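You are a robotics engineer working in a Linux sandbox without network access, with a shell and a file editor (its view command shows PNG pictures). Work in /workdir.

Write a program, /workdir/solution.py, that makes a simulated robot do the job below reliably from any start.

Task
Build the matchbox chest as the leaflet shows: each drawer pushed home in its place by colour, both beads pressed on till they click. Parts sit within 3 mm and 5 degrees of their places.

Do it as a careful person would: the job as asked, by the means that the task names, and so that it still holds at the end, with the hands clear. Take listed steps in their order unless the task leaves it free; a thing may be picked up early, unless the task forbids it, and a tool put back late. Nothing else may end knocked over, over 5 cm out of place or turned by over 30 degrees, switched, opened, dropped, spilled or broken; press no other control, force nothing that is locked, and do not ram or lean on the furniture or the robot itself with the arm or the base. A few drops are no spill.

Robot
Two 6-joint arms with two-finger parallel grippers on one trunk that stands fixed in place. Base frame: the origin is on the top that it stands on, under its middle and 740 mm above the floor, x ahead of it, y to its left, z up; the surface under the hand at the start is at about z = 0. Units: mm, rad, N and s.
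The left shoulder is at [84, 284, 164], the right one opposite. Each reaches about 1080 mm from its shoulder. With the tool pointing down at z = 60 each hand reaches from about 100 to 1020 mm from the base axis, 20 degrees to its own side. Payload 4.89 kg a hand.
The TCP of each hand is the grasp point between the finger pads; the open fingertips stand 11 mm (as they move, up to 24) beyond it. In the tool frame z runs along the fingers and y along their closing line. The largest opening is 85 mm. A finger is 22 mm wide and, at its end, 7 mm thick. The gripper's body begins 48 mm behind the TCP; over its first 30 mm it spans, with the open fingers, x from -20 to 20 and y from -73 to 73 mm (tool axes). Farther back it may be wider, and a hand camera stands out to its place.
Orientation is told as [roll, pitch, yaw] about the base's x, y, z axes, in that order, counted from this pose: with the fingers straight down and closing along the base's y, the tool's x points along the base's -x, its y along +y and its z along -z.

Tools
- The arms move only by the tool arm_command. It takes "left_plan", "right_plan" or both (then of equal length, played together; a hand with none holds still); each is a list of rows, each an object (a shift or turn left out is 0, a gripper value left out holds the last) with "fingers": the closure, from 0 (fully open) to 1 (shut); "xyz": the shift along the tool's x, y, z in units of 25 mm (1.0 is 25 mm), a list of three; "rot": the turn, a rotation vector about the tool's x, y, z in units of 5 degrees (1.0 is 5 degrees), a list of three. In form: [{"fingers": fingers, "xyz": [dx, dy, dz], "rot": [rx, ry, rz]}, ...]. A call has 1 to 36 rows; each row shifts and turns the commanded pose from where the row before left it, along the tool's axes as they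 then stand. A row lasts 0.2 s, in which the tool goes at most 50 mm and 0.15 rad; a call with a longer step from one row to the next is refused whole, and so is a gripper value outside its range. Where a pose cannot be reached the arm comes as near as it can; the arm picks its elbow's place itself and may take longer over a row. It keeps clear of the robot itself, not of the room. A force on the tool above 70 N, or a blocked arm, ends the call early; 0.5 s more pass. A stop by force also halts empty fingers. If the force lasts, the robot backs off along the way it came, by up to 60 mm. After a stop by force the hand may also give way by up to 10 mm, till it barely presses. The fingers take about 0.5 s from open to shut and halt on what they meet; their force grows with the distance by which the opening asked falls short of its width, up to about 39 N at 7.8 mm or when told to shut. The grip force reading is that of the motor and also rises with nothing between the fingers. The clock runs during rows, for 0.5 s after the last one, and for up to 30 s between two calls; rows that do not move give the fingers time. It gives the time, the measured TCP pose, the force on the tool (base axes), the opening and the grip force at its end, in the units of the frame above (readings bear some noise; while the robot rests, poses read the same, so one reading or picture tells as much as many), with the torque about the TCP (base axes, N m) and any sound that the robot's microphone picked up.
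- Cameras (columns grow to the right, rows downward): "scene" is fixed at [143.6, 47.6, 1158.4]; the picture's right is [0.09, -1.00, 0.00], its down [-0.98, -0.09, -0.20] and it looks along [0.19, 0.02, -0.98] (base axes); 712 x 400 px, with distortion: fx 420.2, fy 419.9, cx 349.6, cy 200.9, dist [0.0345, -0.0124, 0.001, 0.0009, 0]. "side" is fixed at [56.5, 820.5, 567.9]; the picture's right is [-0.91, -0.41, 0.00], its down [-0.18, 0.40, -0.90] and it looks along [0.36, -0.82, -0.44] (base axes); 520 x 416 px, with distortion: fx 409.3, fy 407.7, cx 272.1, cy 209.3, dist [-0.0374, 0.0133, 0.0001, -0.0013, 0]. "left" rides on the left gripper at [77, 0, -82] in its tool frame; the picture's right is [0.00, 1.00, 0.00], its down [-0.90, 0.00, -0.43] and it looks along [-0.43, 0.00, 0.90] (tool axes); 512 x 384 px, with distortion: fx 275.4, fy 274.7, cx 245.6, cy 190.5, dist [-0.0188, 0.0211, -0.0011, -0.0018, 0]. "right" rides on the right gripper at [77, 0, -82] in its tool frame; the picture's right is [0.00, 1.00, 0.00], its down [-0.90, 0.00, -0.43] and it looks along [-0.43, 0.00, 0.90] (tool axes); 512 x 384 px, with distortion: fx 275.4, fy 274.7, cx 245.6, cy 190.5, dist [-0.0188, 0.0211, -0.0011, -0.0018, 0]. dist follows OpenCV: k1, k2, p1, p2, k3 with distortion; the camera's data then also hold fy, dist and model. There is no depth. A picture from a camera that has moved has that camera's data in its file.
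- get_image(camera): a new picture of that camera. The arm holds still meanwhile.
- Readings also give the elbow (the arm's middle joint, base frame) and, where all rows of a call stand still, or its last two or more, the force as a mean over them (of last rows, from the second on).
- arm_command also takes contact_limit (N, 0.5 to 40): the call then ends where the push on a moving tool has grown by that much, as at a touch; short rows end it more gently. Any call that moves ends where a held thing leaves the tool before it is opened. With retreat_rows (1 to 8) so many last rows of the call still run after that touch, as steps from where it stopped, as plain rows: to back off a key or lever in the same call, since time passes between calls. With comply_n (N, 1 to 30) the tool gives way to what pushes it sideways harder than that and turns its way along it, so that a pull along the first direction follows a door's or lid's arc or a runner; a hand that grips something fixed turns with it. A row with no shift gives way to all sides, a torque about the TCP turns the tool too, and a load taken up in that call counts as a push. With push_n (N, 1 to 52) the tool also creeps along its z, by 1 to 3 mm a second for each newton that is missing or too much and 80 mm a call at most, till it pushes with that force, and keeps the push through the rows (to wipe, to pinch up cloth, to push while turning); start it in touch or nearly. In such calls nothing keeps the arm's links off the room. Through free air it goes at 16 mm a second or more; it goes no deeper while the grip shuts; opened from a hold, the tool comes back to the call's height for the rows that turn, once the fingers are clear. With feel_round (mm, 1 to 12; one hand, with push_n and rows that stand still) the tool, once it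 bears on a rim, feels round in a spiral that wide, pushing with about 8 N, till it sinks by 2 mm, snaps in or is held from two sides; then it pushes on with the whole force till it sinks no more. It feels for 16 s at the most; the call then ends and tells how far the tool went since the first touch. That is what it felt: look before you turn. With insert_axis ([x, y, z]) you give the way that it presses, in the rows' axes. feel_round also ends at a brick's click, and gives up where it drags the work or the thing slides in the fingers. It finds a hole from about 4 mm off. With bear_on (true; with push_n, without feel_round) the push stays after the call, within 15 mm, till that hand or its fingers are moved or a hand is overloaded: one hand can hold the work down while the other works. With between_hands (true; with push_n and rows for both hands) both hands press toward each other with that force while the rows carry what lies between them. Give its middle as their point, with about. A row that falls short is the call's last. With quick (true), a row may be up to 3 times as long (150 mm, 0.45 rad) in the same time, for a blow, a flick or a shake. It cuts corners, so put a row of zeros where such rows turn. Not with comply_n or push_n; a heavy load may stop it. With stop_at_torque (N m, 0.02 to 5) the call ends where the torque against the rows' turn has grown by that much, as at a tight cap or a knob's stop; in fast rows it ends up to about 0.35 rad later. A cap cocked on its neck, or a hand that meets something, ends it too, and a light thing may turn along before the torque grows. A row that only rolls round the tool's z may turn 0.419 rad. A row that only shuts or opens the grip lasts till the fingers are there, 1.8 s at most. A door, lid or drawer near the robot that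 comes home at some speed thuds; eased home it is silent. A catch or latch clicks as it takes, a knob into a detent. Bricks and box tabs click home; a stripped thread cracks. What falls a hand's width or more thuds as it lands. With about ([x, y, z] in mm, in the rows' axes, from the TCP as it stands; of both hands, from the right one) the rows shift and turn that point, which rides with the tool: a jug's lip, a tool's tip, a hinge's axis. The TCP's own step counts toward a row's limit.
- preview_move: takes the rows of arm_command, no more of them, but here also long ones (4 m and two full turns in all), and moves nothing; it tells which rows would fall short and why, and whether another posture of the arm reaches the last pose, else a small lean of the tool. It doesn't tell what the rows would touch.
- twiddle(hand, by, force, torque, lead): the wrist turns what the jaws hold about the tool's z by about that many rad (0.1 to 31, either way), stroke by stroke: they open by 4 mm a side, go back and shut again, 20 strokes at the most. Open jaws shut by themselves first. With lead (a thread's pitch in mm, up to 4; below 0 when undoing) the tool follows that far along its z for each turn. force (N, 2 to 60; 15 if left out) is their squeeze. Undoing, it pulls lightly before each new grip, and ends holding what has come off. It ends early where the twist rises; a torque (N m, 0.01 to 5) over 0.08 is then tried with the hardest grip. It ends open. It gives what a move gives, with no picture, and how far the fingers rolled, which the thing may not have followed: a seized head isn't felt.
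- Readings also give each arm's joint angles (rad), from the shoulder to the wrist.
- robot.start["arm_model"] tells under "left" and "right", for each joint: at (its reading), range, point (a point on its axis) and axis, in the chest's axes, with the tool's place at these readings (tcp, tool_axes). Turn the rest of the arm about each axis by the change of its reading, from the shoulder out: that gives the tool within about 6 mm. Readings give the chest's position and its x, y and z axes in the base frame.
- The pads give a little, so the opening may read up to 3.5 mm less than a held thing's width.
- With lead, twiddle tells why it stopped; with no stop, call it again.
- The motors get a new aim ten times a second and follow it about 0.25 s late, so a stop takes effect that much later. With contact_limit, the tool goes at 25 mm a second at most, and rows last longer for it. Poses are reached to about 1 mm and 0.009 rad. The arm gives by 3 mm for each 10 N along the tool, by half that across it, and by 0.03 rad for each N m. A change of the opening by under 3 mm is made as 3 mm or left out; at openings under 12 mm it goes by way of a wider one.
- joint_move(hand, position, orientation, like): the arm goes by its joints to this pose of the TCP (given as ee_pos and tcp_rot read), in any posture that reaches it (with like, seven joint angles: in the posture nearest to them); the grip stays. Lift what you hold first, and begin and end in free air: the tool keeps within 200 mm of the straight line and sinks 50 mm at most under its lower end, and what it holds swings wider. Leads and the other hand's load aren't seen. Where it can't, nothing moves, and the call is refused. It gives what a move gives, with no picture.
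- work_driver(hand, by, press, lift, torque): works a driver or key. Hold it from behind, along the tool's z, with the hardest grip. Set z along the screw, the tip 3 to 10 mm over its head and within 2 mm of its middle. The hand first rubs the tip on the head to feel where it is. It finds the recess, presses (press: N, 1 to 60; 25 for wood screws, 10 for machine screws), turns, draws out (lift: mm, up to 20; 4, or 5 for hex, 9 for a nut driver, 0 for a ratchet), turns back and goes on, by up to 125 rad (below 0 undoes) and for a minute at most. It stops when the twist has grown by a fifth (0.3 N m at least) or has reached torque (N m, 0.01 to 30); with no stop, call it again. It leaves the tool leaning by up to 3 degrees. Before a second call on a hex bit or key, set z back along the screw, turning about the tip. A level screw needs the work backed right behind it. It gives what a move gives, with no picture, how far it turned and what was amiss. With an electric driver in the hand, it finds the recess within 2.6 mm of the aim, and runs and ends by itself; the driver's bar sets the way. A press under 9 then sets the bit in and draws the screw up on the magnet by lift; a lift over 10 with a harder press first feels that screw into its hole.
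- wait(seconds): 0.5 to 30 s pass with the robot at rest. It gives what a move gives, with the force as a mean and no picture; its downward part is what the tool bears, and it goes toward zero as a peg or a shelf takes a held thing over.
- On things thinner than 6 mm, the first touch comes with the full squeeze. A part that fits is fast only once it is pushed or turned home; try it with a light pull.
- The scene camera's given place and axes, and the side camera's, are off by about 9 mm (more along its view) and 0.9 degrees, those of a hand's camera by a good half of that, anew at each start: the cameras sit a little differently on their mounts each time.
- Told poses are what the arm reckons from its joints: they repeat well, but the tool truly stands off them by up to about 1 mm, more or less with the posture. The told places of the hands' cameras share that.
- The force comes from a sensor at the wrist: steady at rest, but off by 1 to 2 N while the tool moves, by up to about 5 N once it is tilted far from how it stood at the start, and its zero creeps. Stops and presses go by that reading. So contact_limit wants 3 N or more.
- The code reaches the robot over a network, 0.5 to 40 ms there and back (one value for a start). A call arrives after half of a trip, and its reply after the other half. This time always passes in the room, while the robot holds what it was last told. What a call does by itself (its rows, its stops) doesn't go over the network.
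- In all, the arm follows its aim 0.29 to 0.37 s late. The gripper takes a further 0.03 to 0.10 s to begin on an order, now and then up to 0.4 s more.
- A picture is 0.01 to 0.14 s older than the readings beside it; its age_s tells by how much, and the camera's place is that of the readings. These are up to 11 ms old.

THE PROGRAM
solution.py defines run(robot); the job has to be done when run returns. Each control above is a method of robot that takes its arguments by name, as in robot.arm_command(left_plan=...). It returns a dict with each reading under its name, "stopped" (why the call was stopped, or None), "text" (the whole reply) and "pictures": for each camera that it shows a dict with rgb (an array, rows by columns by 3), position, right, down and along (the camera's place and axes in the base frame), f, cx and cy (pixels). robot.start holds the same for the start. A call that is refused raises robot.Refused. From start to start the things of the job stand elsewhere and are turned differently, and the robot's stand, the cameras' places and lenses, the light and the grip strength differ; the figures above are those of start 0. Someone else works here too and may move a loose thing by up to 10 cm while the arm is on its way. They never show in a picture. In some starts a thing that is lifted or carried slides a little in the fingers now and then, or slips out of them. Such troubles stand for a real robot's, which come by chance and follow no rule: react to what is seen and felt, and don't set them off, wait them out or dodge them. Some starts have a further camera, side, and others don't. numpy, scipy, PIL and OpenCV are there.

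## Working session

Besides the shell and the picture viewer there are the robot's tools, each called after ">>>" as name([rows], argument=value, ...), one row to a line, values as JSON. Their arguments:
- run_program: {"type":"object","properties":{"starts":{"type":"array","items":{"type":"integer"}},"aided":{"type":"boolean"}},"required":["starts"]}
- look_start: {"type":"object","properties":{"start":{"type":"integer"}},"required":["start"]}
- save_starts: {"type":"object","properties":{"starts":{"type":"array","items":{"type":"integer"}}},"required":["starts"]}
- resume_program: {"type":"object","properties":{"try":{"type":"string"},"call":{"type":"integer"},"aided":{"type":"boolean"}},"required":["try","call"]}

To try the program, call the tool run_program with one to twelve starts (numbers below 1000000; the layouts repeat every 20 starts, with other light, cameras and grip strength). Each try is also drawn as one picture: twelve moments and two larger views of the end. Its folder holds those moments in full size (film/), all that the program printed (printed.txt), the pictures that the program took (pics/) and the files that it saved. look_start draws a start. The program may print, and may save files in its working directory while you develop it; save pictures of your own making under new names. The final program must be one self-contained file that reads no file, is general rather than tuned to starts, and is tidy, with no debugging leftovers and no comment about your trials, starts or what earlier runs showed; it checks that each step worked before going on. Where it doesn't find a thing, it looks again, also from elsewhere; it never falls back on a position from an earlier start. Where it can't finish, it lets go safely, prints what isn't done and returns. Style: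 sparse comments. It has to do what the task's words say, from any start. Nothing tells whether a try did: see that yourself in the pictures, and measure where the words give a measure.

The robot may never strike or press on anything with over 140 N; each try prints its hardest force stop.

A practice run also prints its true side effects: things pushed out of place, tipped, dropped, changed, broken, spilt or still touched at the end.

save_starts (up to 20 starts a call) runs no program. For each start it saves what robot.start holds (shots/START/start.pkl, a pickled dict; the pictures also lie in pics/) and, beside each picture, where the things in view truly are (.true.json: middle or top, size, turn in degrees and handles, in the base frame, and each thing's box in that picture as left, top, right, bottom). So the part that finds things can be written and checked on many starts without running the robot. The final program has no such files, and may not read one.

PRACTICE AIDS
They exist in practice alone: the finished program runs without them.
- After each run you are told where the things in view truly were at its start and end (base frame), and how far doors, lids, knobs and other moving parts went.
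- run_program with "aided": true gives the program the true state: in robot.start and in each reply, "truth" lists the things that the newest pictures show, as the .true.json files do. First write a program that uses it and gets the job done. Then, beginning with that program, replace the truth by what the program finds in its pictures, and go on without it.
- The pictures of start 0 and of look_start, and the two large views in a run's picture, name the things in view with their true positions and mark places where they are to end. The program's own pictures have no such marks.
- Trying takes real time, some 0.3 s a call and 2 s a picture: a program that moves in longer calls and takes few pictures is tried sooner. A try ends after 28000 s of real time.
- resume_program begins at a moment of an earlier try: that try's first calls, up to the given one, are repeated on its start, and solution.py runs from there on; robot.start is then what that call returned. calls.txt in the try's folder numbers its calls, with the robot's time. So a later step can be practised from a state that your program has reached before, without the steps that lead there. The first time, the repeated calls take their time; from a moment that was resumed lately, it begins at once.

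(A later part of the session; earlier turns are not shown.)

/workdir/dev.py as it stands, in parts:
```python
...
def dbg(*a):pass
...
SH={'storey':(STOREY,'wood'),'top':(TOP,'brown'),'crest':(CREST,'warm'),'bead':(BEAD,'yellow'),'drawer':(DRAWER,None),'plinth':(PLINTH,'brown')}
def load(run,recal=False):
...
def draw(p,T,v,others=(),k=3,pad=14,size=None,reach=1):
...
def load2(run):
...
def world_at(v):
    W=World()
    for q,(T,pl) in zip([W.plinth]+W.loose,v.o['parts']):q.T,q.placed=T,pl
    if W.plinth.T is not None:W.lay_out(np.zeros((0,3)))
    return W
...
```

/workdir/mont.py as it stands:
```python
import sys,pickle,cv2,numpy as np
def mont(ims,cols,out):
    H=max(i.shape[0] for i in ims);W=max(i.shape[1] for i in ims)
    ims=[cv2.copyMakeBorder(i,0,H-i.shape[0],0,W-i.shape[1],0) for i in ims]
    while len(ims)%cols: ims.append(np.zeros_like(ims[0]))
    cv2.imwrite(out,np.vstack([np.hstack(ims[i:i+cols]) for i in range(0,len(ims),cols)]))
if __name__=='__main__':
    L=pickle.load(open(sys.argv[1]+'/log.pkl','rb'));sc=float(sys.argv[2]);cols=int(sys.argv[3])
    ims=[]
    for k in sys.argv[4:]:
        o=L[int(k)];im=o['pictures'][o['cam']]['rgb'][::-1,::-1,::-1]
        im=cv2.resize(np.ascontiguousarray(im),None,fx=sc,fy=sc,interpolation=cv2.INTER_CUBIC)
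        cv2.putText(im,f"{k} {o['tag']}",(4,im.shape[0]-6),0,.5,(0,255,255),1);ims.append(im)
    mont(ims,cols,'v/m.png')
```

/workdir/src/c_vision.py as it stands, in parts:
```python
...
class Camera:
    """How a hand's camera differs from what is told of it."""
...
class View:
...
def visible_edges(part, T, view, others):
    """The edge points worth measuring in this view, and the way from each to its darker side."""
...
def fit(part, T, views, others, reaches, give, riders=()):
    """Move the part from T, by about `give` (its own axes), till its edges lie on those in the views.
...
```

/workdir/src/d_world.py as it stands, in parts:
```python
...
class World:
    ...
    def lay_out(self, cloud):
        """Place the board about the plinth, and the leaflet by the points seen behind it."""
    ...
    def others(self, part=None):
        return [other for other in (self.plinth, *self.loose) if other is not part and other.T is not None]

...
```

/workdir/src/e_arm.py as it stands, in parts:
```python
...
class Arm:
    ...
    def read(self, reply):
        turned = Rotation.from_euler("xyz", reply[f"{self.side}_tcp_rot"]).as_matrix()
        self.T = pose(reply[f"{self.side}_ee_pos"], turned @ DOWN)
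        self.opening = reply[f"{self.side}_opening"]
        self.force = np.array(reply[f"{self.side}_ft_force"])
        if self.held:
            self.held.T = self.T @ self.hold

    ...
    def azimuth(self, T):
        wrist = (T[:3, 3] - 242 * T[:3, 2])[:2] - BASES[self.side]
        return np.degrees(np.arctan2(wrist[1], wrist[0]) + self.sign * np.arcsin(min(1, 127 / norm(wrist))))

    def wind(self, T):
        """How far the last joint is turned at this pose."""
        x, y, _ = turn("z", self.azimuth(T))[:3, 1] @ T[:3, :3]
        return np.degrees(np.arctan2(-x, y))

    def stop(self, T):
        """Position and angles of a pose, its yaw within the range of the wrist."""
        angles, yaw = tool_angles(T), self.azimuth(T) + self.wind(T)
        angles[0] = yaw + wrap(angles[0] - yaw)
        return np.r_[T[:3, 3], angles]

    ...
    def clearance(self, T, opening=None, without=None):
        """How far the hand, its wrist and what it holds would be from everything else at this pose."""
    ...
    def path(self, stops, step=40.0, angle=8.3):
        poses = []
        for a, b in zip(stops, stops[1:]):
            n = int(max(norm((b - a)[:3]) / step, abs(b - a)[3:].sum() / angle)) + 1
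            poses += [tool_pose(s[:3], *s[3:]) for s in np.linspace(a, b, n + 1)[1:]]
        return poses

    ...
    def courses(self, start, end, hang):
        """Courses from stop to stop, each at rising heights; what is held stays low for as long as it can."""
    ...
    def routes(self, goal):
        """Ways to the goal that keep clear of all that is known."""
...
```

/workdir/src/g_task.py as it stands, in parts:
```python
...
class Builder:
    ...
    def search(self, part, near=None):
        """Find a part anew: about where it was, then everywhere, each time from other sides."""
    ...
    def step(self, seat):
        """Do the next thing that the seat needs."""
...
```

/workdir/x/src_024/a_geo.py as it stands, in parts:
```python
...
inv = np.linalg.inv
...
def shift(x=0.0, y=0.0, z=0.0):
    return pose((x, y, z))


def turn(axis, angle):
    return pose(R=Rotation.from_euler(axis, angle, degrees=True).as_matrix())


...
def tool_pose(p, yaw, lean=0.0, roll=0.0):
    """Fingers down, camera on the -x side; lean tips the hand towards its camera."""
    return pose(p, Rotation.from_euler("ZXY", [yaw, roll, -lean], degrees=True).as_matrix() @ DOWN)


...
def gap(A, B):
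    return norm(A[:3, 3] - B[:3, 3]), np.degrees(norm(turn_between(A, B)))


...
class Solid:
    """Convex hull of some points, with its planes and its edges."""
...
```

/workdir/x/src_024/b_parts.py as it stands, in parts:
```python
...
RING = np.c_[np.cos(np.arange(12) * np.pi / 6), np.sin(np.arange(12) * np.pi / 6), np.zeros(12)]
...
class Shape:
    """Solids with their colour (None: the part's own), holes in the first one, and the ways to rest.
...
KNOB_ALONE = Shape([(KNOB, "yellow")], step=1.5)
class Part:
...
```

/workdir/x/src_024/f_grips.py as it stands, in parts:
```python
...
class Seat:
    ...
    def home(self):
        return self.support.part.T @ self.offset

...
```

```bash
cd /workdir; cat > t41.py <<'E'
from dev import *
V,c=load2('029_start59');v=V[60];W=world_at(v)
W.lay_out(pickle.load(open("runs/029_start59/checks.pkl","rb"))[2]["cloud"])
class R:
    start=dict(left_tcp_rot=[0,0,0],left_ee_pos=[300,300,200],left_opening=85,left_ft_force=[0,0,0])
a=Arm(R,'left',W);a.T=a.aim=v.tool
for i in range(59,66):print(i,a.stop(V[i].tool).round(),round(a.wind(V[i].tool)),round(a.azimuth(V[i].tool)),round(a.clearance(V[i].tool),1))
goal=tool_pose((131,187,80),-40,-7,4)
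print(a.stop(goal).round(),a.clearance(goal),a.wind(goal),a.azimuth(goal))
for r in a.routes(goal):print(r.round().tolist())
for z in(0,20,40,80,120,160):print(z,round(a.clearance(shift(z=z)@a.T),1),round(a.clearance(shift(z=z)@goal),1))
s,e=a.stop(a.T),a.stop(goal)
for course in a.courses(s,e,30):
    st=course[-1];way=[s,*map(np.array,st),e];print(np.round(st).tolist(),[round(min(a.clearance(T) for T in a.path(np.array([p,q]),15,7)),1) for p,q in zip(way,way[1:])])
E
OMP_NUM_THREADS=1 python3 t41.py
```

```text
59 [188. 211. 131. -90.  11. -29.] -83 -8 30.0
60 [  50.  174.  120. -239.   -6.  -38.] -141 -95 21.2
61 [188. 211. 132. -90.  12. -29.] -83 -8 30.0
62 [  49.  174.  120. -240.   -5.  -38.] -141 -95 21.1
63 [188. 211. 132. -90.  11. -28.] -83 -8 30.0
64 [  50.  175.  119. -240.   -6.  -38.] -142 -94 22.7
65 [130. 188.  81. -40.  -7.   4.] 6 -46 30.0
[131. 187.  80. -40.  -7.   4.] 30.0 5.845794597795746 -45.389132537666114
[[50.0, 174.0, 120.0, -239.0, -6.0, -38.0], [131.0, 187.0, 100.0, -400.0, -7.0, 4.0], [131.0, 187.0, 80.0, -400.0, -7.0, 4.0]]
[[50.0, 174.0, 240.0, -239.0, -6.0, -38.0], [131.0, 187.0, 240.0, -400.0, -7.0, 4.0], [131.0, 187.0, 80.0, -400.0, -7.0, 4.0]]
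0 21.2 30.0
20 21.2 30.0
40 21.2 30.0
80 21.2 30.0
120 21.2 30.0
160 21.2 30.0
[[50.0, 174.0, 195.0, -239.0, -6.0, -38.0], [131.0, 187.0, 195.0, -40.0, -7.0, 4.0]] [np.float64(21.2), np.float64(-31.6), 30.0]
[[50.0, 174.0, 230.0, -239.0, -6.0, -38.0], [131.0, 187.0, 230.0, -40.0, -7.0, 4.0]] [np.float64(21.2), np.float64(-31.6), 30.0]
[[50.0, 174.0, 195.0, -239.0, -6.0, -38.0], [370.0, 180.0, 195.0, -188.0, -6.0, -38.0], [370.0, 180.0, 195.0, -40.0, -7.0, 4.0], [131.0, 187.0, 195.0, -40.0, -7.0, 4.0]] [np.float64(21.2), np.float64(-21.0), 30.0, 30.0, 30.0]
[[50.0, 174.0, 230.0, -239.0, -6.0, -38.0], [370.0, 180.0, 230.0, -188.0, -6.0, -38.0], [370.0, 180.0, 230.0, -40.0, -7.0, 4.0], [131.0, 187.0, 230.0, -40.0, -7.0, 4.0]] [np.float64(21.2), np.float64(-21.0), 30.0, 30.0, 30.0]
[[50.0, 174.0, 195.0, -239.0, -6.0, -38.0], [370.0, 180.0, 195.0, -188.0, 0.0, 0.0], [370.0, 180.0, 195.0, -40.0, 0.0, 0.0], [131.0, 187.0, 195.0, -40.0, -7.0, 4.0]] [np.float64(21.2), np.float64(8.5), 30.0, 30.0, 30.0]
[[50.0, 174.0, 230.0, -239.0, -6.0, -38.0], [370.0, 180.0, 230.0, -188.0, 0.0, 0.0], [370.0, 180.0, 230.0, -40.0, 0.0, 0.0], [131.0, 187.0, 230.0, -40.0, -7.0, 4.0]] [np.float64(21.2), np.float64(8.5), 30.0, 30.0, 30.0]
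```

```bash
cd /workdir; cat > t42.py <<'E'
from dev import *
rows=[]
for run,a,short,k in(('029_start63',127,19.5,3),('029_start63',130,19.5,3),('029_start54',139,3,4),('029_start54',142,3,4)):
    V,c=load2(run);v=V[a];W=world_at(v)
    d=[p for p in W.drawers if p.placed];d=max(d,key=lambda p:p.T[2,3]-p.T[1,3]/10)
    T=d.T@shift(-short);probe=Part('knob',KNOB_ALONE,None,T);oth=W.others(d)
    T,sh=fit(probe,T,V[a:a+3],oth,(4,2,1),(10,.3,.3,.01,.01,.01));print(run,a,sh,(inv(d.T)@T)[:3,3].round(1),[len(visible_edges(probe,T,v,oth)[0]) for v in V[a:a+3]])
    ims=[]
    for v in V[a:a+3]:
        im=draw(probe,T,v,oth,pad=30,size=300);o=np.zeros((300,300,3),np.uint8);o[:im.shape[0],:im.shape[1]]=im[:300,:300];ims.append(o)
    rows.append(np.hstack(ims))
cv2.imwrite('v/t42.png',np.vstack([np.hstack(rows[:2]),np.hstack(rows[2:])]))
E
OMP_NUM_THREADS=1 python3 t42.py
```

```text
029_start63 127 0.2675595401606438 [-18.7   0.2  -0. ] [32, 30, 30]
029_start63 130 0.4197876910247264 [-19.4   0.1   0.1] [28, 28, 28]
029_start54 139 0.3103859386290076 [-3.1  0.   0. ] [30, 30, 28]
029_start54 142 0.4040329945215288 [-3.4  0.2  0.2] [28, 28, 28]
```

View /workdir/v/t42.png

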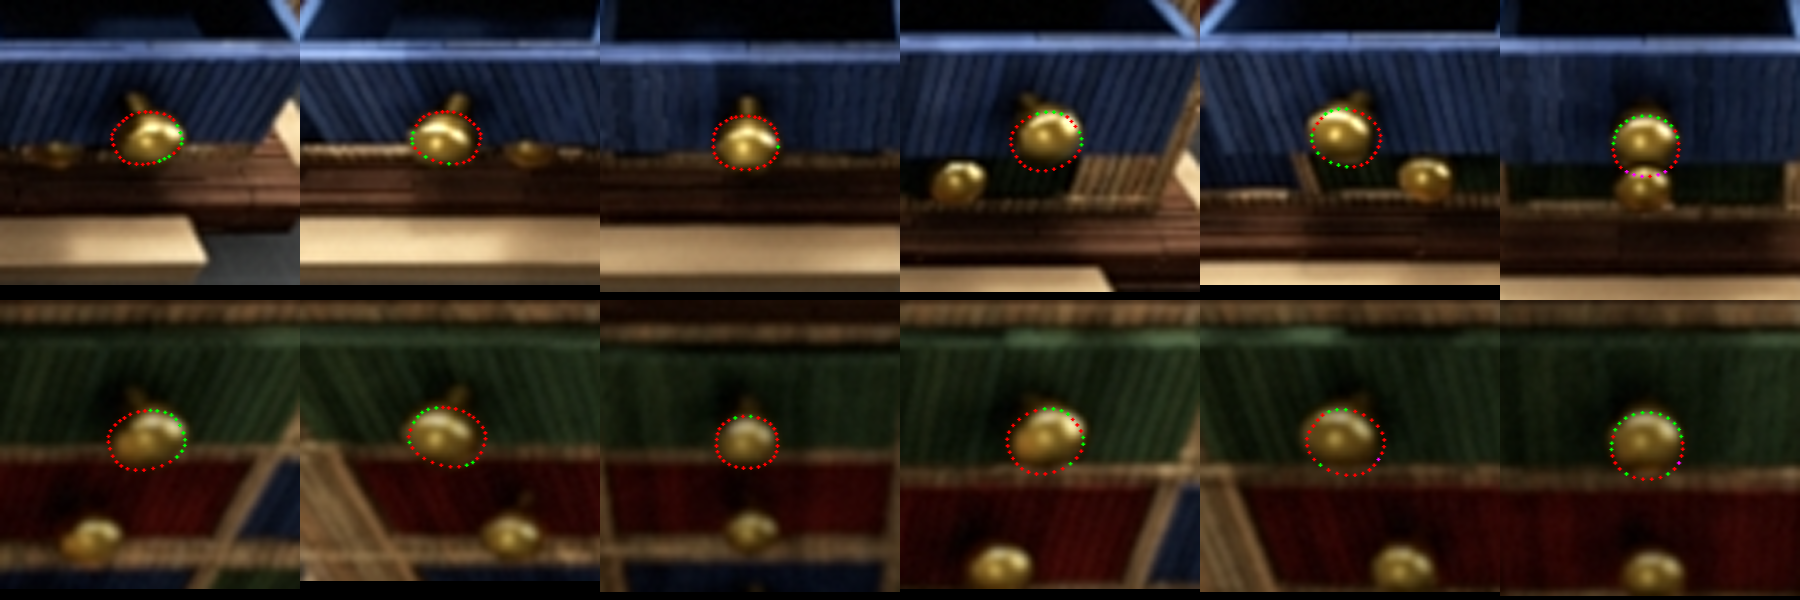

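```bash
cd /workdir; cat > t43.py <<'E'
from dev import *
import re
cases=[]
for run in sorted(glob.glob('/workdir/runs/029*'))+sorted(glob.glob('/workdir/runs/024*')):
    L=open(run+'/dbg.txt').read().split('\n');V,c=load2(run);step=None;done=set()
    for i,l in enumerate(L):
        m=re.search(r'===== (\w+)',l)
        if m:step=m.group(1)
        if step and step.isdigit() and int(step)>=7 and re.search(r'verify \w+ drawer 0 ',l):
            p=int(re.search(r' p(\d+)',l).group(1));k=int(step)-7
            W=world_at(V[p-1]);home=lambda k:W.plinth.T@shift(-0.8,(25,-25)[k%2],14.5+27*(k//2))
            d=min([q for q in W.drawers if q.placed],key=lambda q:gap(q.T,home(k))[0])
            m=re.search(r'chest \[(.*?)\] (\S+)',L[i-2]);ch=shift(*np.array(m.group(1).split(),float))@turn('z',float(m.group(2)));mv=ch@inv(W.plinth.T)
            sup=np.array(re.search(r'support \[(.*?)\]',L[i-1]).group(1).split(),float)
            cases.append(dict(run=run[14:],p=p,k=k,home=shift(*sup)@mv@d.T,next=[mv@home(j) for j in range(k+1,min(6,k+3))],line=l,
              others=[(o.name,o.colour,mv@o.T if o.placed else o.T) for o in W.others(d)],views=[(v.o,v.camera.correction,v.camera.cast) for v in V[p-3:p]]))
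pickle.dump(cases,open('x/knobs.pkl','wb'));print(len(cases))
E
cat > t44.py <<'E'
from dev import *
cases=pickle.load(open('x/knobs.pkl','rb'))
for k in cases:
    views=[]
    for o,corr,cast in k['views']:
        cam=Camera();cam.correction,cam.cast=corr,cast;p=dict(o['pic']);p['rgb']=cv2.imdecode(p['rgb'],1);views.append(View(p,cam,o['T'],o['opening']))
    k['V']=views;k['O']=[Part(n,SH[n.split()[-1]][0],c,T) for n,c,T in k['others']]
def knob(prof):return Shape([(Solid([(x,r*c,10+r*s) for c,s,_ in RING for x,r in prof]),'yellow')],step=1.5)
def one(sh,k,home,short=0):
    T,s=fit(Part('knob',sh,None,home),home@shift(-short),k['V'],k['O'],(4,2,1),(10,.3,.3,.01,.01,.01));return s,(inv(home)@T)[0,3]
if __name__=='__main__':
  for prof in [((-31,2),(-33,4.4),(-35.5,4.4),(-37.3,1.5)),((-31,2),(-33,4),(-35.5,4),(-37.3,1.5)),((-31.5,2),(-33.3,4),(-35,4),(-36.8,1.5)),((-31.5,2),(-33.3,3.7),(-35,3.7),(-36.8,1.5)),((-32,2),(-33.5,3.7),(-34.8,3.7),(-36.5,1.5)),((-32,2),(-33.5,3.4),(-34.8,3.4),(-36.5,1.5))]:
    sh=knob(prof);r=np.array([one(sh,k,k['home']) for k in cases[::2]]);g=r[abs(r[:,1])<1.5]
    print(prof,np.percentile(r[:,0],[3,10,50,90]).round(2),g[:,1].mean().round(2),g[:,1].std().round(2),flush=True)
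E
OMP_NUM_THREADS=1 python3 t43.py && OMP_NUM_THREADS=1 python3 t44.py
```

```text
180
((-31, 2), (-33, 4.4), (-35.5, 4.4), (-37.3, 1.5)) [0.   0.24 0.51 0.58] -0.15 0.32
((-31, 2), (-33, 4), (-35.5, 4), (-37.3, 1.5)) [0.   0.38 0.62 0.71] -0.17 0.33
((-31.5, 2), (-33.3, 4), (-35, 4), (-36.8, 1.5)) [0.   0.38 0.66 0.78] -0.06 0.3
((-31.5, 2), (-33.3, 3.7), (-35, 3.7), (-36.8, 1.5)) [0.   0.37 0.62 0.74] 0.01 0.39
((-32, 2), (-33.5, 3.7), (-34.8, 3.7), (-36.5, 1.5)) [0.   0.43 0.58 0.69] 0.16 0.46
((-32, 2), (-33.5, 3.4), (-34.8, 3.4), (-36.5, 1.5)) [0.   0.41 0.54 0.61] 0.17 0.58
```

```bash
cd /workdir; cat > t45.py <<'E'
from t44 import *
old=knob(((-31,2),(-33,4.4),(-35.5,4.4),(-37.3,1.5)));new=knob(((-31.5,2),(-33.3,4),(-35,4),(-36.8,1.5)))
P=[];N=[]
for k in cases:
    a,b=one(old,k,k['home']),one(new,k,k['home']);logged=float(k['line'].split()[-1])
    if abs(a[0]-logged)<.08:P.append((a[0],b[0],a[1],b[1]))
    if b[0]<.45 and abs(a[0]-logged)<.08:print(k['run'],k['p'],k['k'],np.round(a,2),np.round(b,2),logged)
P=np.array(P);print(len(P),np.percentile(P,[2,10,50,90,98],axis=0).round(2))
for k in cases[::2]:
    for h in k['next']:
        N.append([max(one(sh,k,h,s)[0] for s in np.arange(0,58,7)) for sh in(old,new)])
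N=np.array(N);print(len(N),np.percentile(N,[50,90,98,100],axis=0).round(2))
E
OMP_NUM_THREADS=1 timeout 570 python3 t45.py
```

```text
029_start53 112 1 [0.48 0.59] [0.41 1.01] 0.47
029_start54 145 4 [ 0.41 -3.23] [ 0.36 -2.45] 0.4
029_start56 105 0 [ 0.26 -5.86] [ 0.28 -6.89] 0.27
029_start56 135 3 [0. 0.] [0. 0.] 0.0
029_start59 118 0 [ 0. -0.] [ 0. -0.] 0.0
029_start59 139 2 [ 0.17 -4.41] [ 0.13 -5.39] 0.16
029_start59 149 3 [ 0.23 -6.18] [ 0.27 -7.52] 0.23
029_start60 140 5 [0. 0.] [0. 0.] 0.0
029_start61 133 2 [ 0. -0.] [ 0. -0.] 0.0
029_start63 130 3 [0. 0.] [0. 0.] 0.0
029_start63 133 3 [0. 0.] [0. 0.] 0.0
024_start38 119 1 [ 0.43 -0.39] [0.44 0.19] 0.43
024_start40 133 3 [ 0. -0.] [ 0. -0.] 0.0
024_start40 153 5 [ 0.25 -7.1 ] [0. 0.] 0.25
024_start43 138 3 [0. 0.] [0. 0.] 0.0
024_start48 114 1 [0.38 1.02] [0.44 0.91] 0.38
024_start48 121 2 [0. 0.] [0. 0.] 0.0
024_start48 124 2 [0. 0.] [0. 0.] 0.0
024_start48 127 2 [0. 0.] [0. 0.] 0.0
024_start48 144 4 [ 0.  -1.5] [ 0.   -2.05] 0.0
024_start49 121 1 [0. 0.] [0. 0.] 0.0
024_start51 136 3 [ 0.34 -8.01] [ 0.39 -8.03] 0.33
178 [[ 0.    0.   -5.79 -6.08]
 [ 0.26  0.38 -2.61 -2.38]
 [ 0.51  0.66 -0.26 -0.16]
 [ 0.6   0.77  0.24  0.26]
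 [ 0.67  0.8   0.58  0.83]]
134 [[0.12 0.12]
 [0.22 0.26]
 [0.28 0.3 ]
 [0.32 0.39]]
```

```bash
cd /workdir; cat > t46.py <<'E'
from t44 import *
old=knob(((-31,2),(-33,4.4),(-35.5,4.4),(-37.3,1.5)));new=knob(((-31.5,2),(-33.3,4),(-35,4),(-36.8,1.5)))
for k in cases:
    logged=float(k['line'].split()[-1])
    if logged<.42:print(k['run'],k['p'],k['k'],*[np.round(max(one(sh,k,k['home'],s) for s in np.arange(0,58,7)),2) for sh in(old,new)])
E
OMP_NUM_THREADS=1 timeout 570 python3 t46.py; python3 - <<'E'
import glob,re,numpy as np
far=[];near=[]
for f in sorted(glob.glob('/workdir/runs/02[349]*/dbg.txt')):
    L=open(f).read().split('\n')
    for i,l in enumerate(L):
        if '] pushed' in l:
            x=float(re.search(r'pushed \[\s*(\S+)',l).group(1));fs=[];j=i-1
            while '] push [' in L[j]:fs.append(-float(re.findall(r'\[\s*([^\]]*)\]',L[j])[2].split()[0]));j-=1
            (far if x<-1.6 else near).append((x,fs[::-1],l.split()[-1]))
print(len(far),len(near));[print(a) for a in sorted(far)]
print(np.percentile([a[0] for a in near],[0,5,25,50,75,95,100]),np.percentile([a[1][-1] for a in near if a[1]],[0,5,25,50,75,95,100]),sum(a[2]=='False' for a in near))
E
```

```text
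029_start54 142 4 [ 0.3  -2.98] [ 0.46 -2.46]
029_start54 145 4 [ 0.42 -3.52] [ 0.36 -2.45]
029_start56 105 0 [  0.52 -10.02] [ 0.48 -9.29]
029_start56 135 3 [  0.32 -18.52] [  0.47 -19.47]
029_start58 109 1 [ 0.55 -0.7 ] [ 0.55 -0.25]
029_start59 118 0 [  0.55 -19.57] [  0.68 -19.8 ]
029_start59 139 2 [  0.46 -10.32] [ 0.57 -9.64]
029_start59 149 3 [  0.49 -10.16] [ 0.54 -9.7 ]
029_start60 102 0 [ 0.42 -9.5 ] [ 0.47 -8.7 ]
029_start60 140 5 [  0.49 -18.91] [  0.54 -18.69]
029_start61 133 2 [  0.34 -19.98] [  0.48 -19.03]
029_start63 130 3 [  0.29 -19.68] [  0.5  -18.86]
029_start63 133 3 [  0.43 -19.57] [  0.46 -19.26]
024_start40 133 3 [  0.38 -17.39] [  0.56 -18.27]
024_start40 143 4 [ 0.38 -2.68] [ 0.54 -2.25]
024_start40 153 5 [ 0.43 -9.67] [ 0.55 -9.17]
024_start42 140 4 [ 0.34 -3.13] [ 0.47 -2.96]
024_start43 138 3 [  0.35 -20.31] [  0.45 -19.19]
024_start45 137 5 [0.47 0.06] [ 0.66 -0.31]
024_start48 111 1 [ 0.51 -3.12] [ 0.62 -3.21]
024_start48 114 1 [0.5 0.1] [0.5  0.26]
024_start48 121 2 [  0.32 -20.14] [  0.4  -19.64]
024_start48 124 2 [  0.42 -20.78] [  0.43 -19.56]
024_start48 127 2 [  0.32 -20.21] [  0.43 -19.71]
024_start48 144 4 [  0.52 -19.11] [  0.42 -19.23]
024_start49 121 1 [  0.57 -19.3 ] [  0.73 -19.65]
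024_start51 136 3 [ 0.41 -9.04] [ 0.49 -8.7 ]
52 220
(-20.34, [0.9], 'True')
(-20.33, [1.1], 'True')
(-20.31, [0.6, 1.0], 'True')
(-20.3, [1.0], 'True')
(-20.28, [0.8, 1.1], 'True')
(-20.14, [0.7, 0.9], 'True')
(-19.98, [1.4], 'True')
(-19.96, [1.1], 'True')
(-19.95, [1.4], 'True')
(-19.93, [1.1], 'True')
(-19.83, [1.1], 'True')
(-19.72, [0.9], 'True')
(-19.64, [1.1], 'True')
(-19.61, [0.5, 1.0], 'True')
(-19.52, [1.2], 'True')
(-19.46, [1.1], 'True')
(-10.55, [0.2, 0.9], 'True')
(-10.29, [0.7, 1.0], 'True')
(-10.2, [0.4, 1.0], 'True')
(-10.05, [0.9, 1.3], 'True')
(-9.99, [1.2], 'True')
(-9.97, [0.9, 0.9], 'True')
(-9.96, [1.1], 'True')
(-9.94, [0.7, 1.0], 'True')
(-9.86, [0.3, 0.7, 1.1], 'True')
(-9.83, [0.4, 1.1], 'True')
(-9.82, [0.2, 0.9], 'True')
(-9.81, [-0.0, 1.0], 'True')
(-9.81, [0.7, 1.1], 'True')
(-9.79, [0.6, 1.4], 'True')
(-9.29, [0.9, 1.3], 'True')
(-4.2, [0.7, 0.5, 3.4], 'True')
(-3.89, [0.4, 0.6, 3.9], 'True')
(-3.68, [0.5, -0.5, 1.7], 'True')
(-3.5, [-0.3, -1.2, 1.5], 'True')
(-3.5, [0.1, 0.5, 2.0], 'True')
(-3.47, [0.1, -0.1, 1.6], 'True')
(-3.43, [-0.2, 0.2, 3.0], 'True')
(-3.38, [0.1, 0.6, 0.9], 'True')
(-3.36, [0.3, -0.4, 0.6, 3.2], 'True')
(-3.33, [0.4, 0.4, 3.0], 'True')
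(-3.32, [0.6, 0.5, 0.7, 0.9], 'True')
(-3.27, [0.6, 0.6, 0.9], 'True')
(-3.25, [0.8, 1.5], 'True')
(-3.24, [0.5, 0.5, 0.9], 'True')
(-3.22, [0.5, 0.5, 0.9], 'True')
(-3.19, [0.7, 0.8, 1.0], 'True')
(-3.04, [0.1, 0.1, 1.1], 'True')
(-3.01, [0.2, 0.1, -0.3, 0.9], 'True')
(-2.95, [0.2, -0.1, 1.5], 'True')
(-2.49, [0.7, 0.6, 1.4], 'True')
(-2.25, [0.1, 0.9, -0.0, 3.5], 'True')
[-1.39   -0.562  -0.23    0.06    0.5025  1.08    3.36  ] [-0.1    1.     1.475  1.9    2.4    3.     3.9  ] 2
```

```bash
cd /workdir && cat mk.sh && cat ed.py && wc -l src/*.py && cat src/b_parts.py
```

```text
#!/bin/bash
cd /workdir
if [ "$1" = final ]; then cat src/[a-g]_*.py | grep -v '#DEV' > solution.py; else cat src/[a-g]_*.py src/z_dev.py > solution.py; fi
python3 -c "import solution" && wc -l solution.py
def sub(f,a,b,n=1):
    s=open('/workdir/src/'+f).read();assert s.count(a)>=1,(f,a);assert n==0 or s.count(a)==n,(f,a,s.count(a));open('/workdir/src/'+f,'w').write(s.replace(a,b))
def between(f,a,b,new):
    s=open('/workdir/src/'+f).read();i=s.index(a);j=s.index(b,i) if b else len(s);open('/workdir/src/'+f,'w').write(s[:i]+new+s[j:])
A,B,C,D,E_,F,G='a_geo.py','b_parts.py','c_vision.py','d_world.py','e_arm.py','f_grips.py','g_task.py'
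  165 src/a_geo.py
  102 src/b_parts.py
  312 src/c_vision.py
  161 src/d_world.py
   58 src/dev_collect.py
  253 src/e_arm.py
   78 src/f_grips.py
  691 src/g_task.py
   58 src/z_dev.py
 1878 total


# ---------------------------------------------------------------- the kit

BOARD_TOP = 12.0
POST_Y, POST_TOP = 57.5, 112.0
BAY_Y = 25.0
LEAFLET_ROWS = (("blue", "green"), ("red", "blue"), ("green", "red"))  # bottom up, left then right
X, Y, Z = np.eye(3)
RING = np.c_[np.cos(np.arange(12) * np.pi / 6), np.sin(np.arange(12) * np.pi / 6), np.zeros(12)]


def window(centre, normal, across, width, height):
    """A rectangular hole in a face, as its outline and the face's normal."""
    up = np.cross(normal, across)
    return np.array([centre + a * across * width / 2 + b * up * height / 2
                     for a, b in ((-1, -1), (1, -1), (1, 1), (-1, 1))]), normal


def post_holes(height):
    return [window(y * Y + z * Z, n, X, 7.7, 7.7) for y in (-POST_Y, POST_Y) for z, n in ((0, -Z), (height, Z))]


def cues(dark, light, normal, sign=1):
    """Pairs of places that tell one side from another: the first is darker (sign 1) or it is not (-1)."""
    return [(*a, *b, *normal, sign) for a, b in zip(*np.broadcast_arrays(dark, light))]


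class Shape:
    """Solids with their colour (None: the part's own), holes in the first one, and the ways to rest.

    Each of these, upright first, has one footprint: an axis, the tips about it, and a step of yaw.
    """

    def __init__(self, pieces, holes=(), cues=(), rests=(), step=4.0):
        self.solids = [solid for solid, _ in pieces]
        self.colours = [colour for _, colour in pieces]
        self.cues = np.reshape(cues, (-1, 10))
        self.rests = [[turn("z", yaw) @ turn(axis, tip) for tip in tips for yaw in range(0, 360, spin)]
                      for axis, tips, spin in rests]
        self.lies = [turn(axis, tip) for axis, tips, _ in rests for tip in tips]
        self.skin = np.vstack([solid.skin(step) for solid in self.solids])
        self.corners = np.vstack([solid.corners for solid in self.solids])
        self.middle = (self.solids[0].corners.min(0) + self.solids[0].corners.max(0)) / 2
        self.radius = norm(self.corners - self.middle, axis=1).max()
        rows = []
        for k, solid in enumerate(self.solids):
            for a, b, first, second in solid.edges:
                rows += [(*p, *(b - a) / norm(b - a), *first, *second, *(first + second), k, 0)
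                         for p in along(a, b, step)]
        for outline, normal in holes:
            for a, b in zip(outline, np.roll(outline, -1, 0)):
                inward = outline.mean(0) - (a + b) / 2
                trim = (b - a) * (0.12 if norm(b - a) < 10 else 0.04)
                rows += [(*p, *(b - a) / norm(b - a), *normal, *normal, *inward / norm(inward), 0, 1)
                         for p in along(a + trim, b - trim, min(step, norm(b - a) / 4))]
        rows = np.array(rows)
        self.point, self.tangent, self.first, self.second, self.outward = np.split(rows[:, :15], 5, axis=1)
        self.piece, self.hole = rows[:, 15].astype(int), rows[:, 16] > 0
        self.sharp = (self.first * self.second).sum(1) < 0.3


POST = [(3.1, 12), (3.1, POST_TOP - 3), (2.2, POST_TOP - 0.9), (0.8, POST_TOP)]
PLINTH = Shape([(box(37, 74, (0, 12)), None), (lathe(POST, -POST_Y), "wood"), (lathe(POST, POST_Y), "wood")],
               rests=[("x", [0], 360)])

BAYS = np.array([(29, y, 20.5) for y in (-43, -37, -31, -19, -13, -7, 7, 13, 19, 31, 37, 43)])
PILLARS = np.sign(BAYS) * (29, 57, 19)
STOREY = Shape([(box(29, 66, (0, 27)), None)],
               post_holes(27) + [window(-29 * X + y * Y + 13.5 * Z, -X, Y, 47.6, 22.2) for y in (-BAY_Y, BAY_Y)],
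               cues(BAYS - 58 * X, PILLARS - 58 * X, -X) + cues(BAYS, PILLARS, X, -1),
               [("x", [0], 180), ("y", [90, -90], 360)])

SLOT = np.array([(18, y, 9) for y in range(-10, 11, 4)])
TOP = Shape([(box(29.5, 72, (0, 9)), None)], post_holes(9) + [window(18 * X + 9 * Z, Z, X, 5.6, 30.6)],
            cues(SLOT, SLOT - 8 * X, Z) + cues(SLOT - 36 * X, SLOT - 28 * X, Z, -1), [("x", [0], 180)])

GABLE = Solid([(x, s * y, z) for x in (-2.6, 2.6) for s in (-1, 1) for y, z in ((36, 8), (36, 12.5), (9, 40))])
CREST = Shape([(GABLE, None), (box(2.5, 14.5, (0, 8)), None)],
              rests=[("x", [0], 360), ("y", [90], 180), ("x", [134.5, -134.5, 180], 360)], step=2.5)

BEAD = Shape([(lathe([(6.2, 0), (8, 2.2), (8, 11.5), (4, 16)], n=20), None)], [(3.3 * RING[::2], -Z)],
             rests=[("y", [0], 360), ("y", [90, 139], 6), ("y", [180], 360)], step=2.5)

KNOB = Solid([(x, r * c, 10 + r * s) for c, s, _ in RING
              for x, r in ((-31, 2), (-33, 4.4), (-35.5, 4.4), (-37.3, 1.5))])
DRAWER = Shape([(box((-27, 26.6), 23.2, (0, 20)), None), (KNOB, "yellow")], [window(20 * Z, Z, X, 48.2, 42)],
               cues([(-34, y, 11) for y in (-16, -13, 13, 16)], 1.2 * RING[::3] + (-34, 0, 11), 0 * Z),
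               [("x", [0], 90), ("x", [90, -90], 180), ("y", [90], 360), ("x", [180], 90)], 3.0)
KNOB_ALONE = Shape([(KNOB, "yellow")], step=1.5)


class Part:
    def __init__(self, name, shape, colour, T=None):
        self.name, self.shape, self.colour, self.T = name, shape, colour, T
        self.placed, self.tries = False, 0
        self.tumbled = False  # it may lie any way up
        self.misses = []  # poses of the hand at which it got no hold

    @property
    def middle(self):
        return apply(self.T, self.shape.middle)
```

```bash
cd /workdir && cat src/e_arm.py
```

```text
# ---------------------------------------------------------------- moving

FLOORS = (60, 90, 120, 140, 165)  # heights at which a hand may travel


class Trouble(Exception):
    """A step did not go as planned."""


class Arm:
    def __init__(self, robot, side, world):
        self.robot, self.side, self.world = robot, side, world
        self.sign = 1 if side == "left" else -1
        self.camera = Camera()
        self.home = tool_pose((330, 500 * self.sign, 270), 0)
        self.held = self.hold = self.gripped = self.width = self.lost = None
        self.read(robot.start)
        self.aim = self.T  # the commanded pose, from which the rows count
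        self.asked_from, self.unreached = self.T, []

    def read(self, reply):
        turned = Rotation.from_euler("xyz", reply[f"{self.side}_tcp_rot"]).as_matrix()
        self.T = pose(reply[f"{self.side}_ee_pos"], turned @ DOWN)
        self.opening = reply[f"{self.side}_opening"]
        self.force = np.array(reply[f"{self.side}_ft_force"])
        if self.held:
            self.held.T = self.T @ self.hold

    def command(self, rows, **options):
        before, reply = self.T, self.robot.arm_command(**{f"{self.side}_plan": rows}, **options)
        self.read(reply)
        for row in rows:
            turned = Rotation.from_rotvec(np.multiply(row.get("rot", 0 * Z), 5), degrees=True)
            self.aim = self.aim @ pose(np.multiply(row.get("xyz", 0 * Z), 25), turned.as_matrix())
        if reply["stopped"] or not alike(self.aim, self.T, 1.5, 1):
            self.aim = self.T
        else:
            shifted, turned = 0.3 * (np.array(gap(before, self.T)) > 2)
            error = Rotation.from_rotvec(turned * turn_between(self.aim, self.T))
            self.aim = self.aim @ pose(shifted * (inv(self.aim) @ self.T)[:3, 3], error.as_matrix())
        if self.held and self.opening < self.gripped - min(3.0, self.gripped / 2):
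            part = self.held
            dbg('DROP', part, self.opening)  #DEV
            self.held, self.lost, part.T = None, (part, part.middle), None
            raise Trouble(f"the {part.name} slipped out of the fingers")
        return reply

    def fingers(self, opening):
        if abs(opening - self.opening) > 2:
            self.command([{"fingers": float(np.clip(1 - opening / 85, 0, 1))}])

    def grab(self, part, hold, width):
        """Shut on the part; tells whether something of its width is held."""
        self.fingers(width - 9)
        self.command([{}, {}])
        dbg('grab', part.name, width, self.opening)  #DEV
        if abs(self.opening - width) > min(4.5, width - 1):
            return False
        self.held, self.hold, self.gripped, self.width = part, hold, min(self.opening, width - 1), width
        return True

    def let_go(self, opening):
        self.held = None
        self.fingers(opening)

    def carries_at(self, T):
        self.hold, self.held.T = inv(self.T) @ T, T

    def picture(self):
        picture = self.robot.get_image(camera=self.side)["pictures"][self.side]
        return View(picture, self.camera, self.T, self.width + 2 if self.held else self.opening)

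    def azimuth(self, T):
        wrist = (T[:3, 3] - 242 * T[:3, 2])[:2] - BASES[self.side]
        return np.degrees(np.arctan2(wrist[1], wrist[0]) + self.sign * np.arcsin(min(1, 127 / norm(wrist))))

    def wind(self, T):
        """How far the last joint is turned at this pose."""
        x, y, _ = turn("z", self.azimuth(T))[:3, 1] @ T[:3, :3]
        return np.degrees(np.arctan2(-x, y))

    def stop(self, T):
        """Position and angles of a pose, its yaw within the range of the wrist."""
        angles, yaw = tool_angles(T), self.azimuth(T) + self.wind(T)
        angles[0] = yaw + wrap(angles[0] - yaw)
        return np.r_[T[:3, 3], angles]

    def roundabout(self, start, end):
        """Stops that have the hand do its turning away from the robot's own body."""
        stops = [np.r_[370, np.clip((start[1] + end[1]) / 2, -300, 300), stop[2:]] for stop in (start, end)]
        for stop in stops:
            azimuth = self.azimuth(tool_pose(stop[:3], *stop[3:]))
            stop[3] = np.clip(stop[3], azimuth - 150, azimuth + 150)
        return [start, *stops, end]

    def skin(self, opening=None):
        """Points on the hand and on what it holds; given an opening, on the empty hand."""
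        points = hand_skin(round(self.opening if opening is None else opening))
        return np.vstack([points, apply(self.hold, self.held.shape.skin)]) if self.held and opening is None else points

    def clearance(self, T, opening=None, without=None):
        """How far the hand, its wrist and what it holds would be from everything else at this pose."""
        things = [thing for thing in self.world.others(self.held) if thing is not without] + self.world.fixed
        elbow_axis = turn("z", self.azimuth(T))[:3, 1]
        back = np.cross(elbow_axis, T[:3, 2])
        joint = T[:3, 3] - 242 * T[:3, 2] + 100 * back / max(norm(back), 0.1)
        wrist = joint + np.outer([0, 55, 110, 165], self.sign * elbow_axis)
        hand = apply(T, self.skin(opening))
        return min(separation(hand, things + self.world.robot), hand[:, 2].min() + TOUCHY,
                   separation(wrist, things, 115) - 84, wrist[:, 2].min() - 83)

    def path(self, stops, step=40.0, angle=8.3):
        poses = []
        for a, b in zip(stops, stops[1:]):
            n = int(max(norm((b - a)[:3]) / step, abs(b - a)[3:].sum() / angle)) + 1
            poses += [tool_pose(s[:3], *s[3:]) for s in np.linspace(a, b, n + 1)[1:]]
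        return poses

    def rows(self, poses):
        return [{"xyz": ((inv(A) @ B)[:3, 3] / 25).tolist(), "rot": (turn_between(A, B) / np.radians(5)).tolist()}
                for A, B in zip([self.aim] + poses, poses)]

    def in_reach(self, stops):
        stops, coarse = [self.stop(self.aim), *stops], 1.0
        while len(self.path(stops, 60 * coarse, 20 * coarse)) > 36:
            coarse *= 1.3
        rows = self.rows(self.path(stops, 60 * coarse, 20 * coarse))
        try:
            text = self.robot.preview_move(**{f"{self.side}_plan": rows})["text"]
        except self.robot.Refused:
            return False
        if "short" in text: dbg('reach', self.side, stops[-1].round(), text[text.find('(row'):][:70])  #DEV
        return "short" not in text

    def reaches(self, *tools):
        """Can the arm, from where it is, come down to each of these poses in turn?"""
        if gap(self.asked_from, self.T)[0] > 2:
            self.asked_from, self.unreached = self.T, []
        if any(alike(tool, T, 15, 8) for tool, T in product(tools, self.unreached)):
            return False
        stops = [self.stop(shift(z=max(0, 200 - self.T[2, 3])) @ self.T)]
        for tool in tools:
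            hover = tool @ shift(z=-45)
            high = self.stop(shift(z=max(0, 150 - hover[2, 3])) @ hover)
            stops += [*self.roundabout(stops[-1], high)[1:], self.stop(hover), self.stop(tool @ shift(z=3))]
            if not self.in_reach(stops):
                self.unreached.append(tool)
                return False
            stops += [self.stop(hover), high]
        return True

    def follow(self, stops, **options):
        rows = self.rows(self.path([self.stop(self.aim), *stops])) + [{}, {}]
        for first in range(0, len(rows), 36):
            reply = self.command(rows[first:first + 36], **options)
            if reply["stopped"]:
                raise Trouble(f"the {self.side} arm was {reply['stopped']}")

    def courses(self, start, end, hang):
        """Courses from stop to stop, each at rising heights; what is held stays low for as long as it can."""
        def over(floor, *stops):
            return [(x, y, max(z, floor + hang), *angles) for x, y, z, *angles in stops]

        if self.held:
            yield [over(FLOORS[0], start, end)]
            for back in (15, 110):
                near = (end[0] - back, end[1] + np.clip(start[1] - end[1], -160, 160), 0, *end[3:])
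                yield [over(FLOORS[0], start, near) + over(floor, near, end) for floor in FLOORS]
        around = self.roundabout(start, end)
        upright = [start, *((*stop[:4], 0, 0) for stop in around[1:3]), end]
        for stops in ((start, end), around, upright):
            yield [over(floor, *stops) for floor in FLOORS]
            yield [over(200, *stops)]

    def routes(self, goal):
        """Ways to the goal that keep clear of all that is known."""
        start, end = self.stop(self.T), self.stop(goal)
        ends = [(T, self.clearance(T) - 1.5) for T in (self.T, goal)]
        if ends[1][1] < -1:
            return

        @lru_cache(None)
        def clear(*leg):
            return all(self.clearance(T) > min(10, *(margin + 0.1 * norm((T - E)[:2, 3]) for E, margin in ends))
                       for T in self.path(np.array(leg), 15, 7))

        hang = max(-(self.skin() @ T[2, :3]).min() for T in (self.T, goal))
        for winding in [0] if abs(end - start)[3] < 120 else [0, -360 * np.sign(end - start)[3]]:
            wound = end + (0, 0, 0, winding, 0, 0)
            for course in self.courses(start, wound, hang):
                ways = ([tuple(start), *stops, tuple(wound)] for stops in course)
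                yield from islice((np.array(way[1:]) for way in ways if all(map(clear, way, way[1:]))), 1)

    def go(self, goal):
        """Travel to the goal; False, with nothing moved, where there is no way."""
        for stops in self.routes(goal):
            if self.in_reach(stops):
                self.follow(stops)
                return True
        return False

    def travel(self, goal):
        if not self.go(goal):
            raise Trouble(f"the {self.side} arm finds no way to {goal[:3, 3].round()}")

    def move(self, goal, **options):
        """A short way in a straight line."""
        start, end = self.stop(self.aim), self.stop(goal)
        end[3] = start[3] + wrap(end[3] - start[3])
        self.follow([end], **options)

    def settle(self, goal, way):
        """Come to the goal along the way, once more if the hand stands off that line."""
        for _ in range(4):
            self.move(shift(*-4 * way) @ goal, contact_limit=7)
            self.move(goal, contact_limit=7)
            if norm(np.cross((self.T - goal)[:3, 3], way)) < 0.6 and gap(self.T, goal)[1] < 0.55:
                break
        dbg('settle', _, (self.T - goal)[:3, 3].round(1), round(gap(self.T, goal)[1], 2))  #DEV

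    def feel(self, way, limit):
        """Shift by way, till the push has grown by limit; tells whether it did."""
        n = int(norm(way) / 4) + 1
        reply = self.command([{"xyz": (way @ self.aim[:3, :3] / n / 25).tolist()}] * n + [{}, {}], contact_limit=limit)
        return bool(reply["stopped"])

    def push(self, way, idle):
        """Shift by way; tells whether the hand then bears against something, however light."""
        if self.feel(way, 4):
            return True
        self.command([{}] * 4)
        dbg('push', way.round(1), (self.force - idle).round(1))  #DEV
        return (idle - self.force) @ way > 0.9 * norm(way)

    def idle_force(self):
        self.command([{}] * 4)
        return self.force

    def unload(self):
        """Lower what is held till it bears on something, and let go."""
        if self.held:
            any(self.feel(-100 * Z, 5) for _ in range(4))
            self.let_go(85)
            self.move(self.T @ shift(z=-50))

    def park(self):
        if gap(self.T, self.home)[0] > 20 and not self.go(self.home):
            self.move(shift(z=max(0, 260 - self.T[2, 3])) @ self.T)
            self.read(self.robot.joint_move(hand=self.side, position=self.home[:3, 3].tolist(), orientation=[0, 0, 0],
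                                            like=list(self.robot.start[f"{self.side}_joint angles"])))
            self.aim = self.T
```

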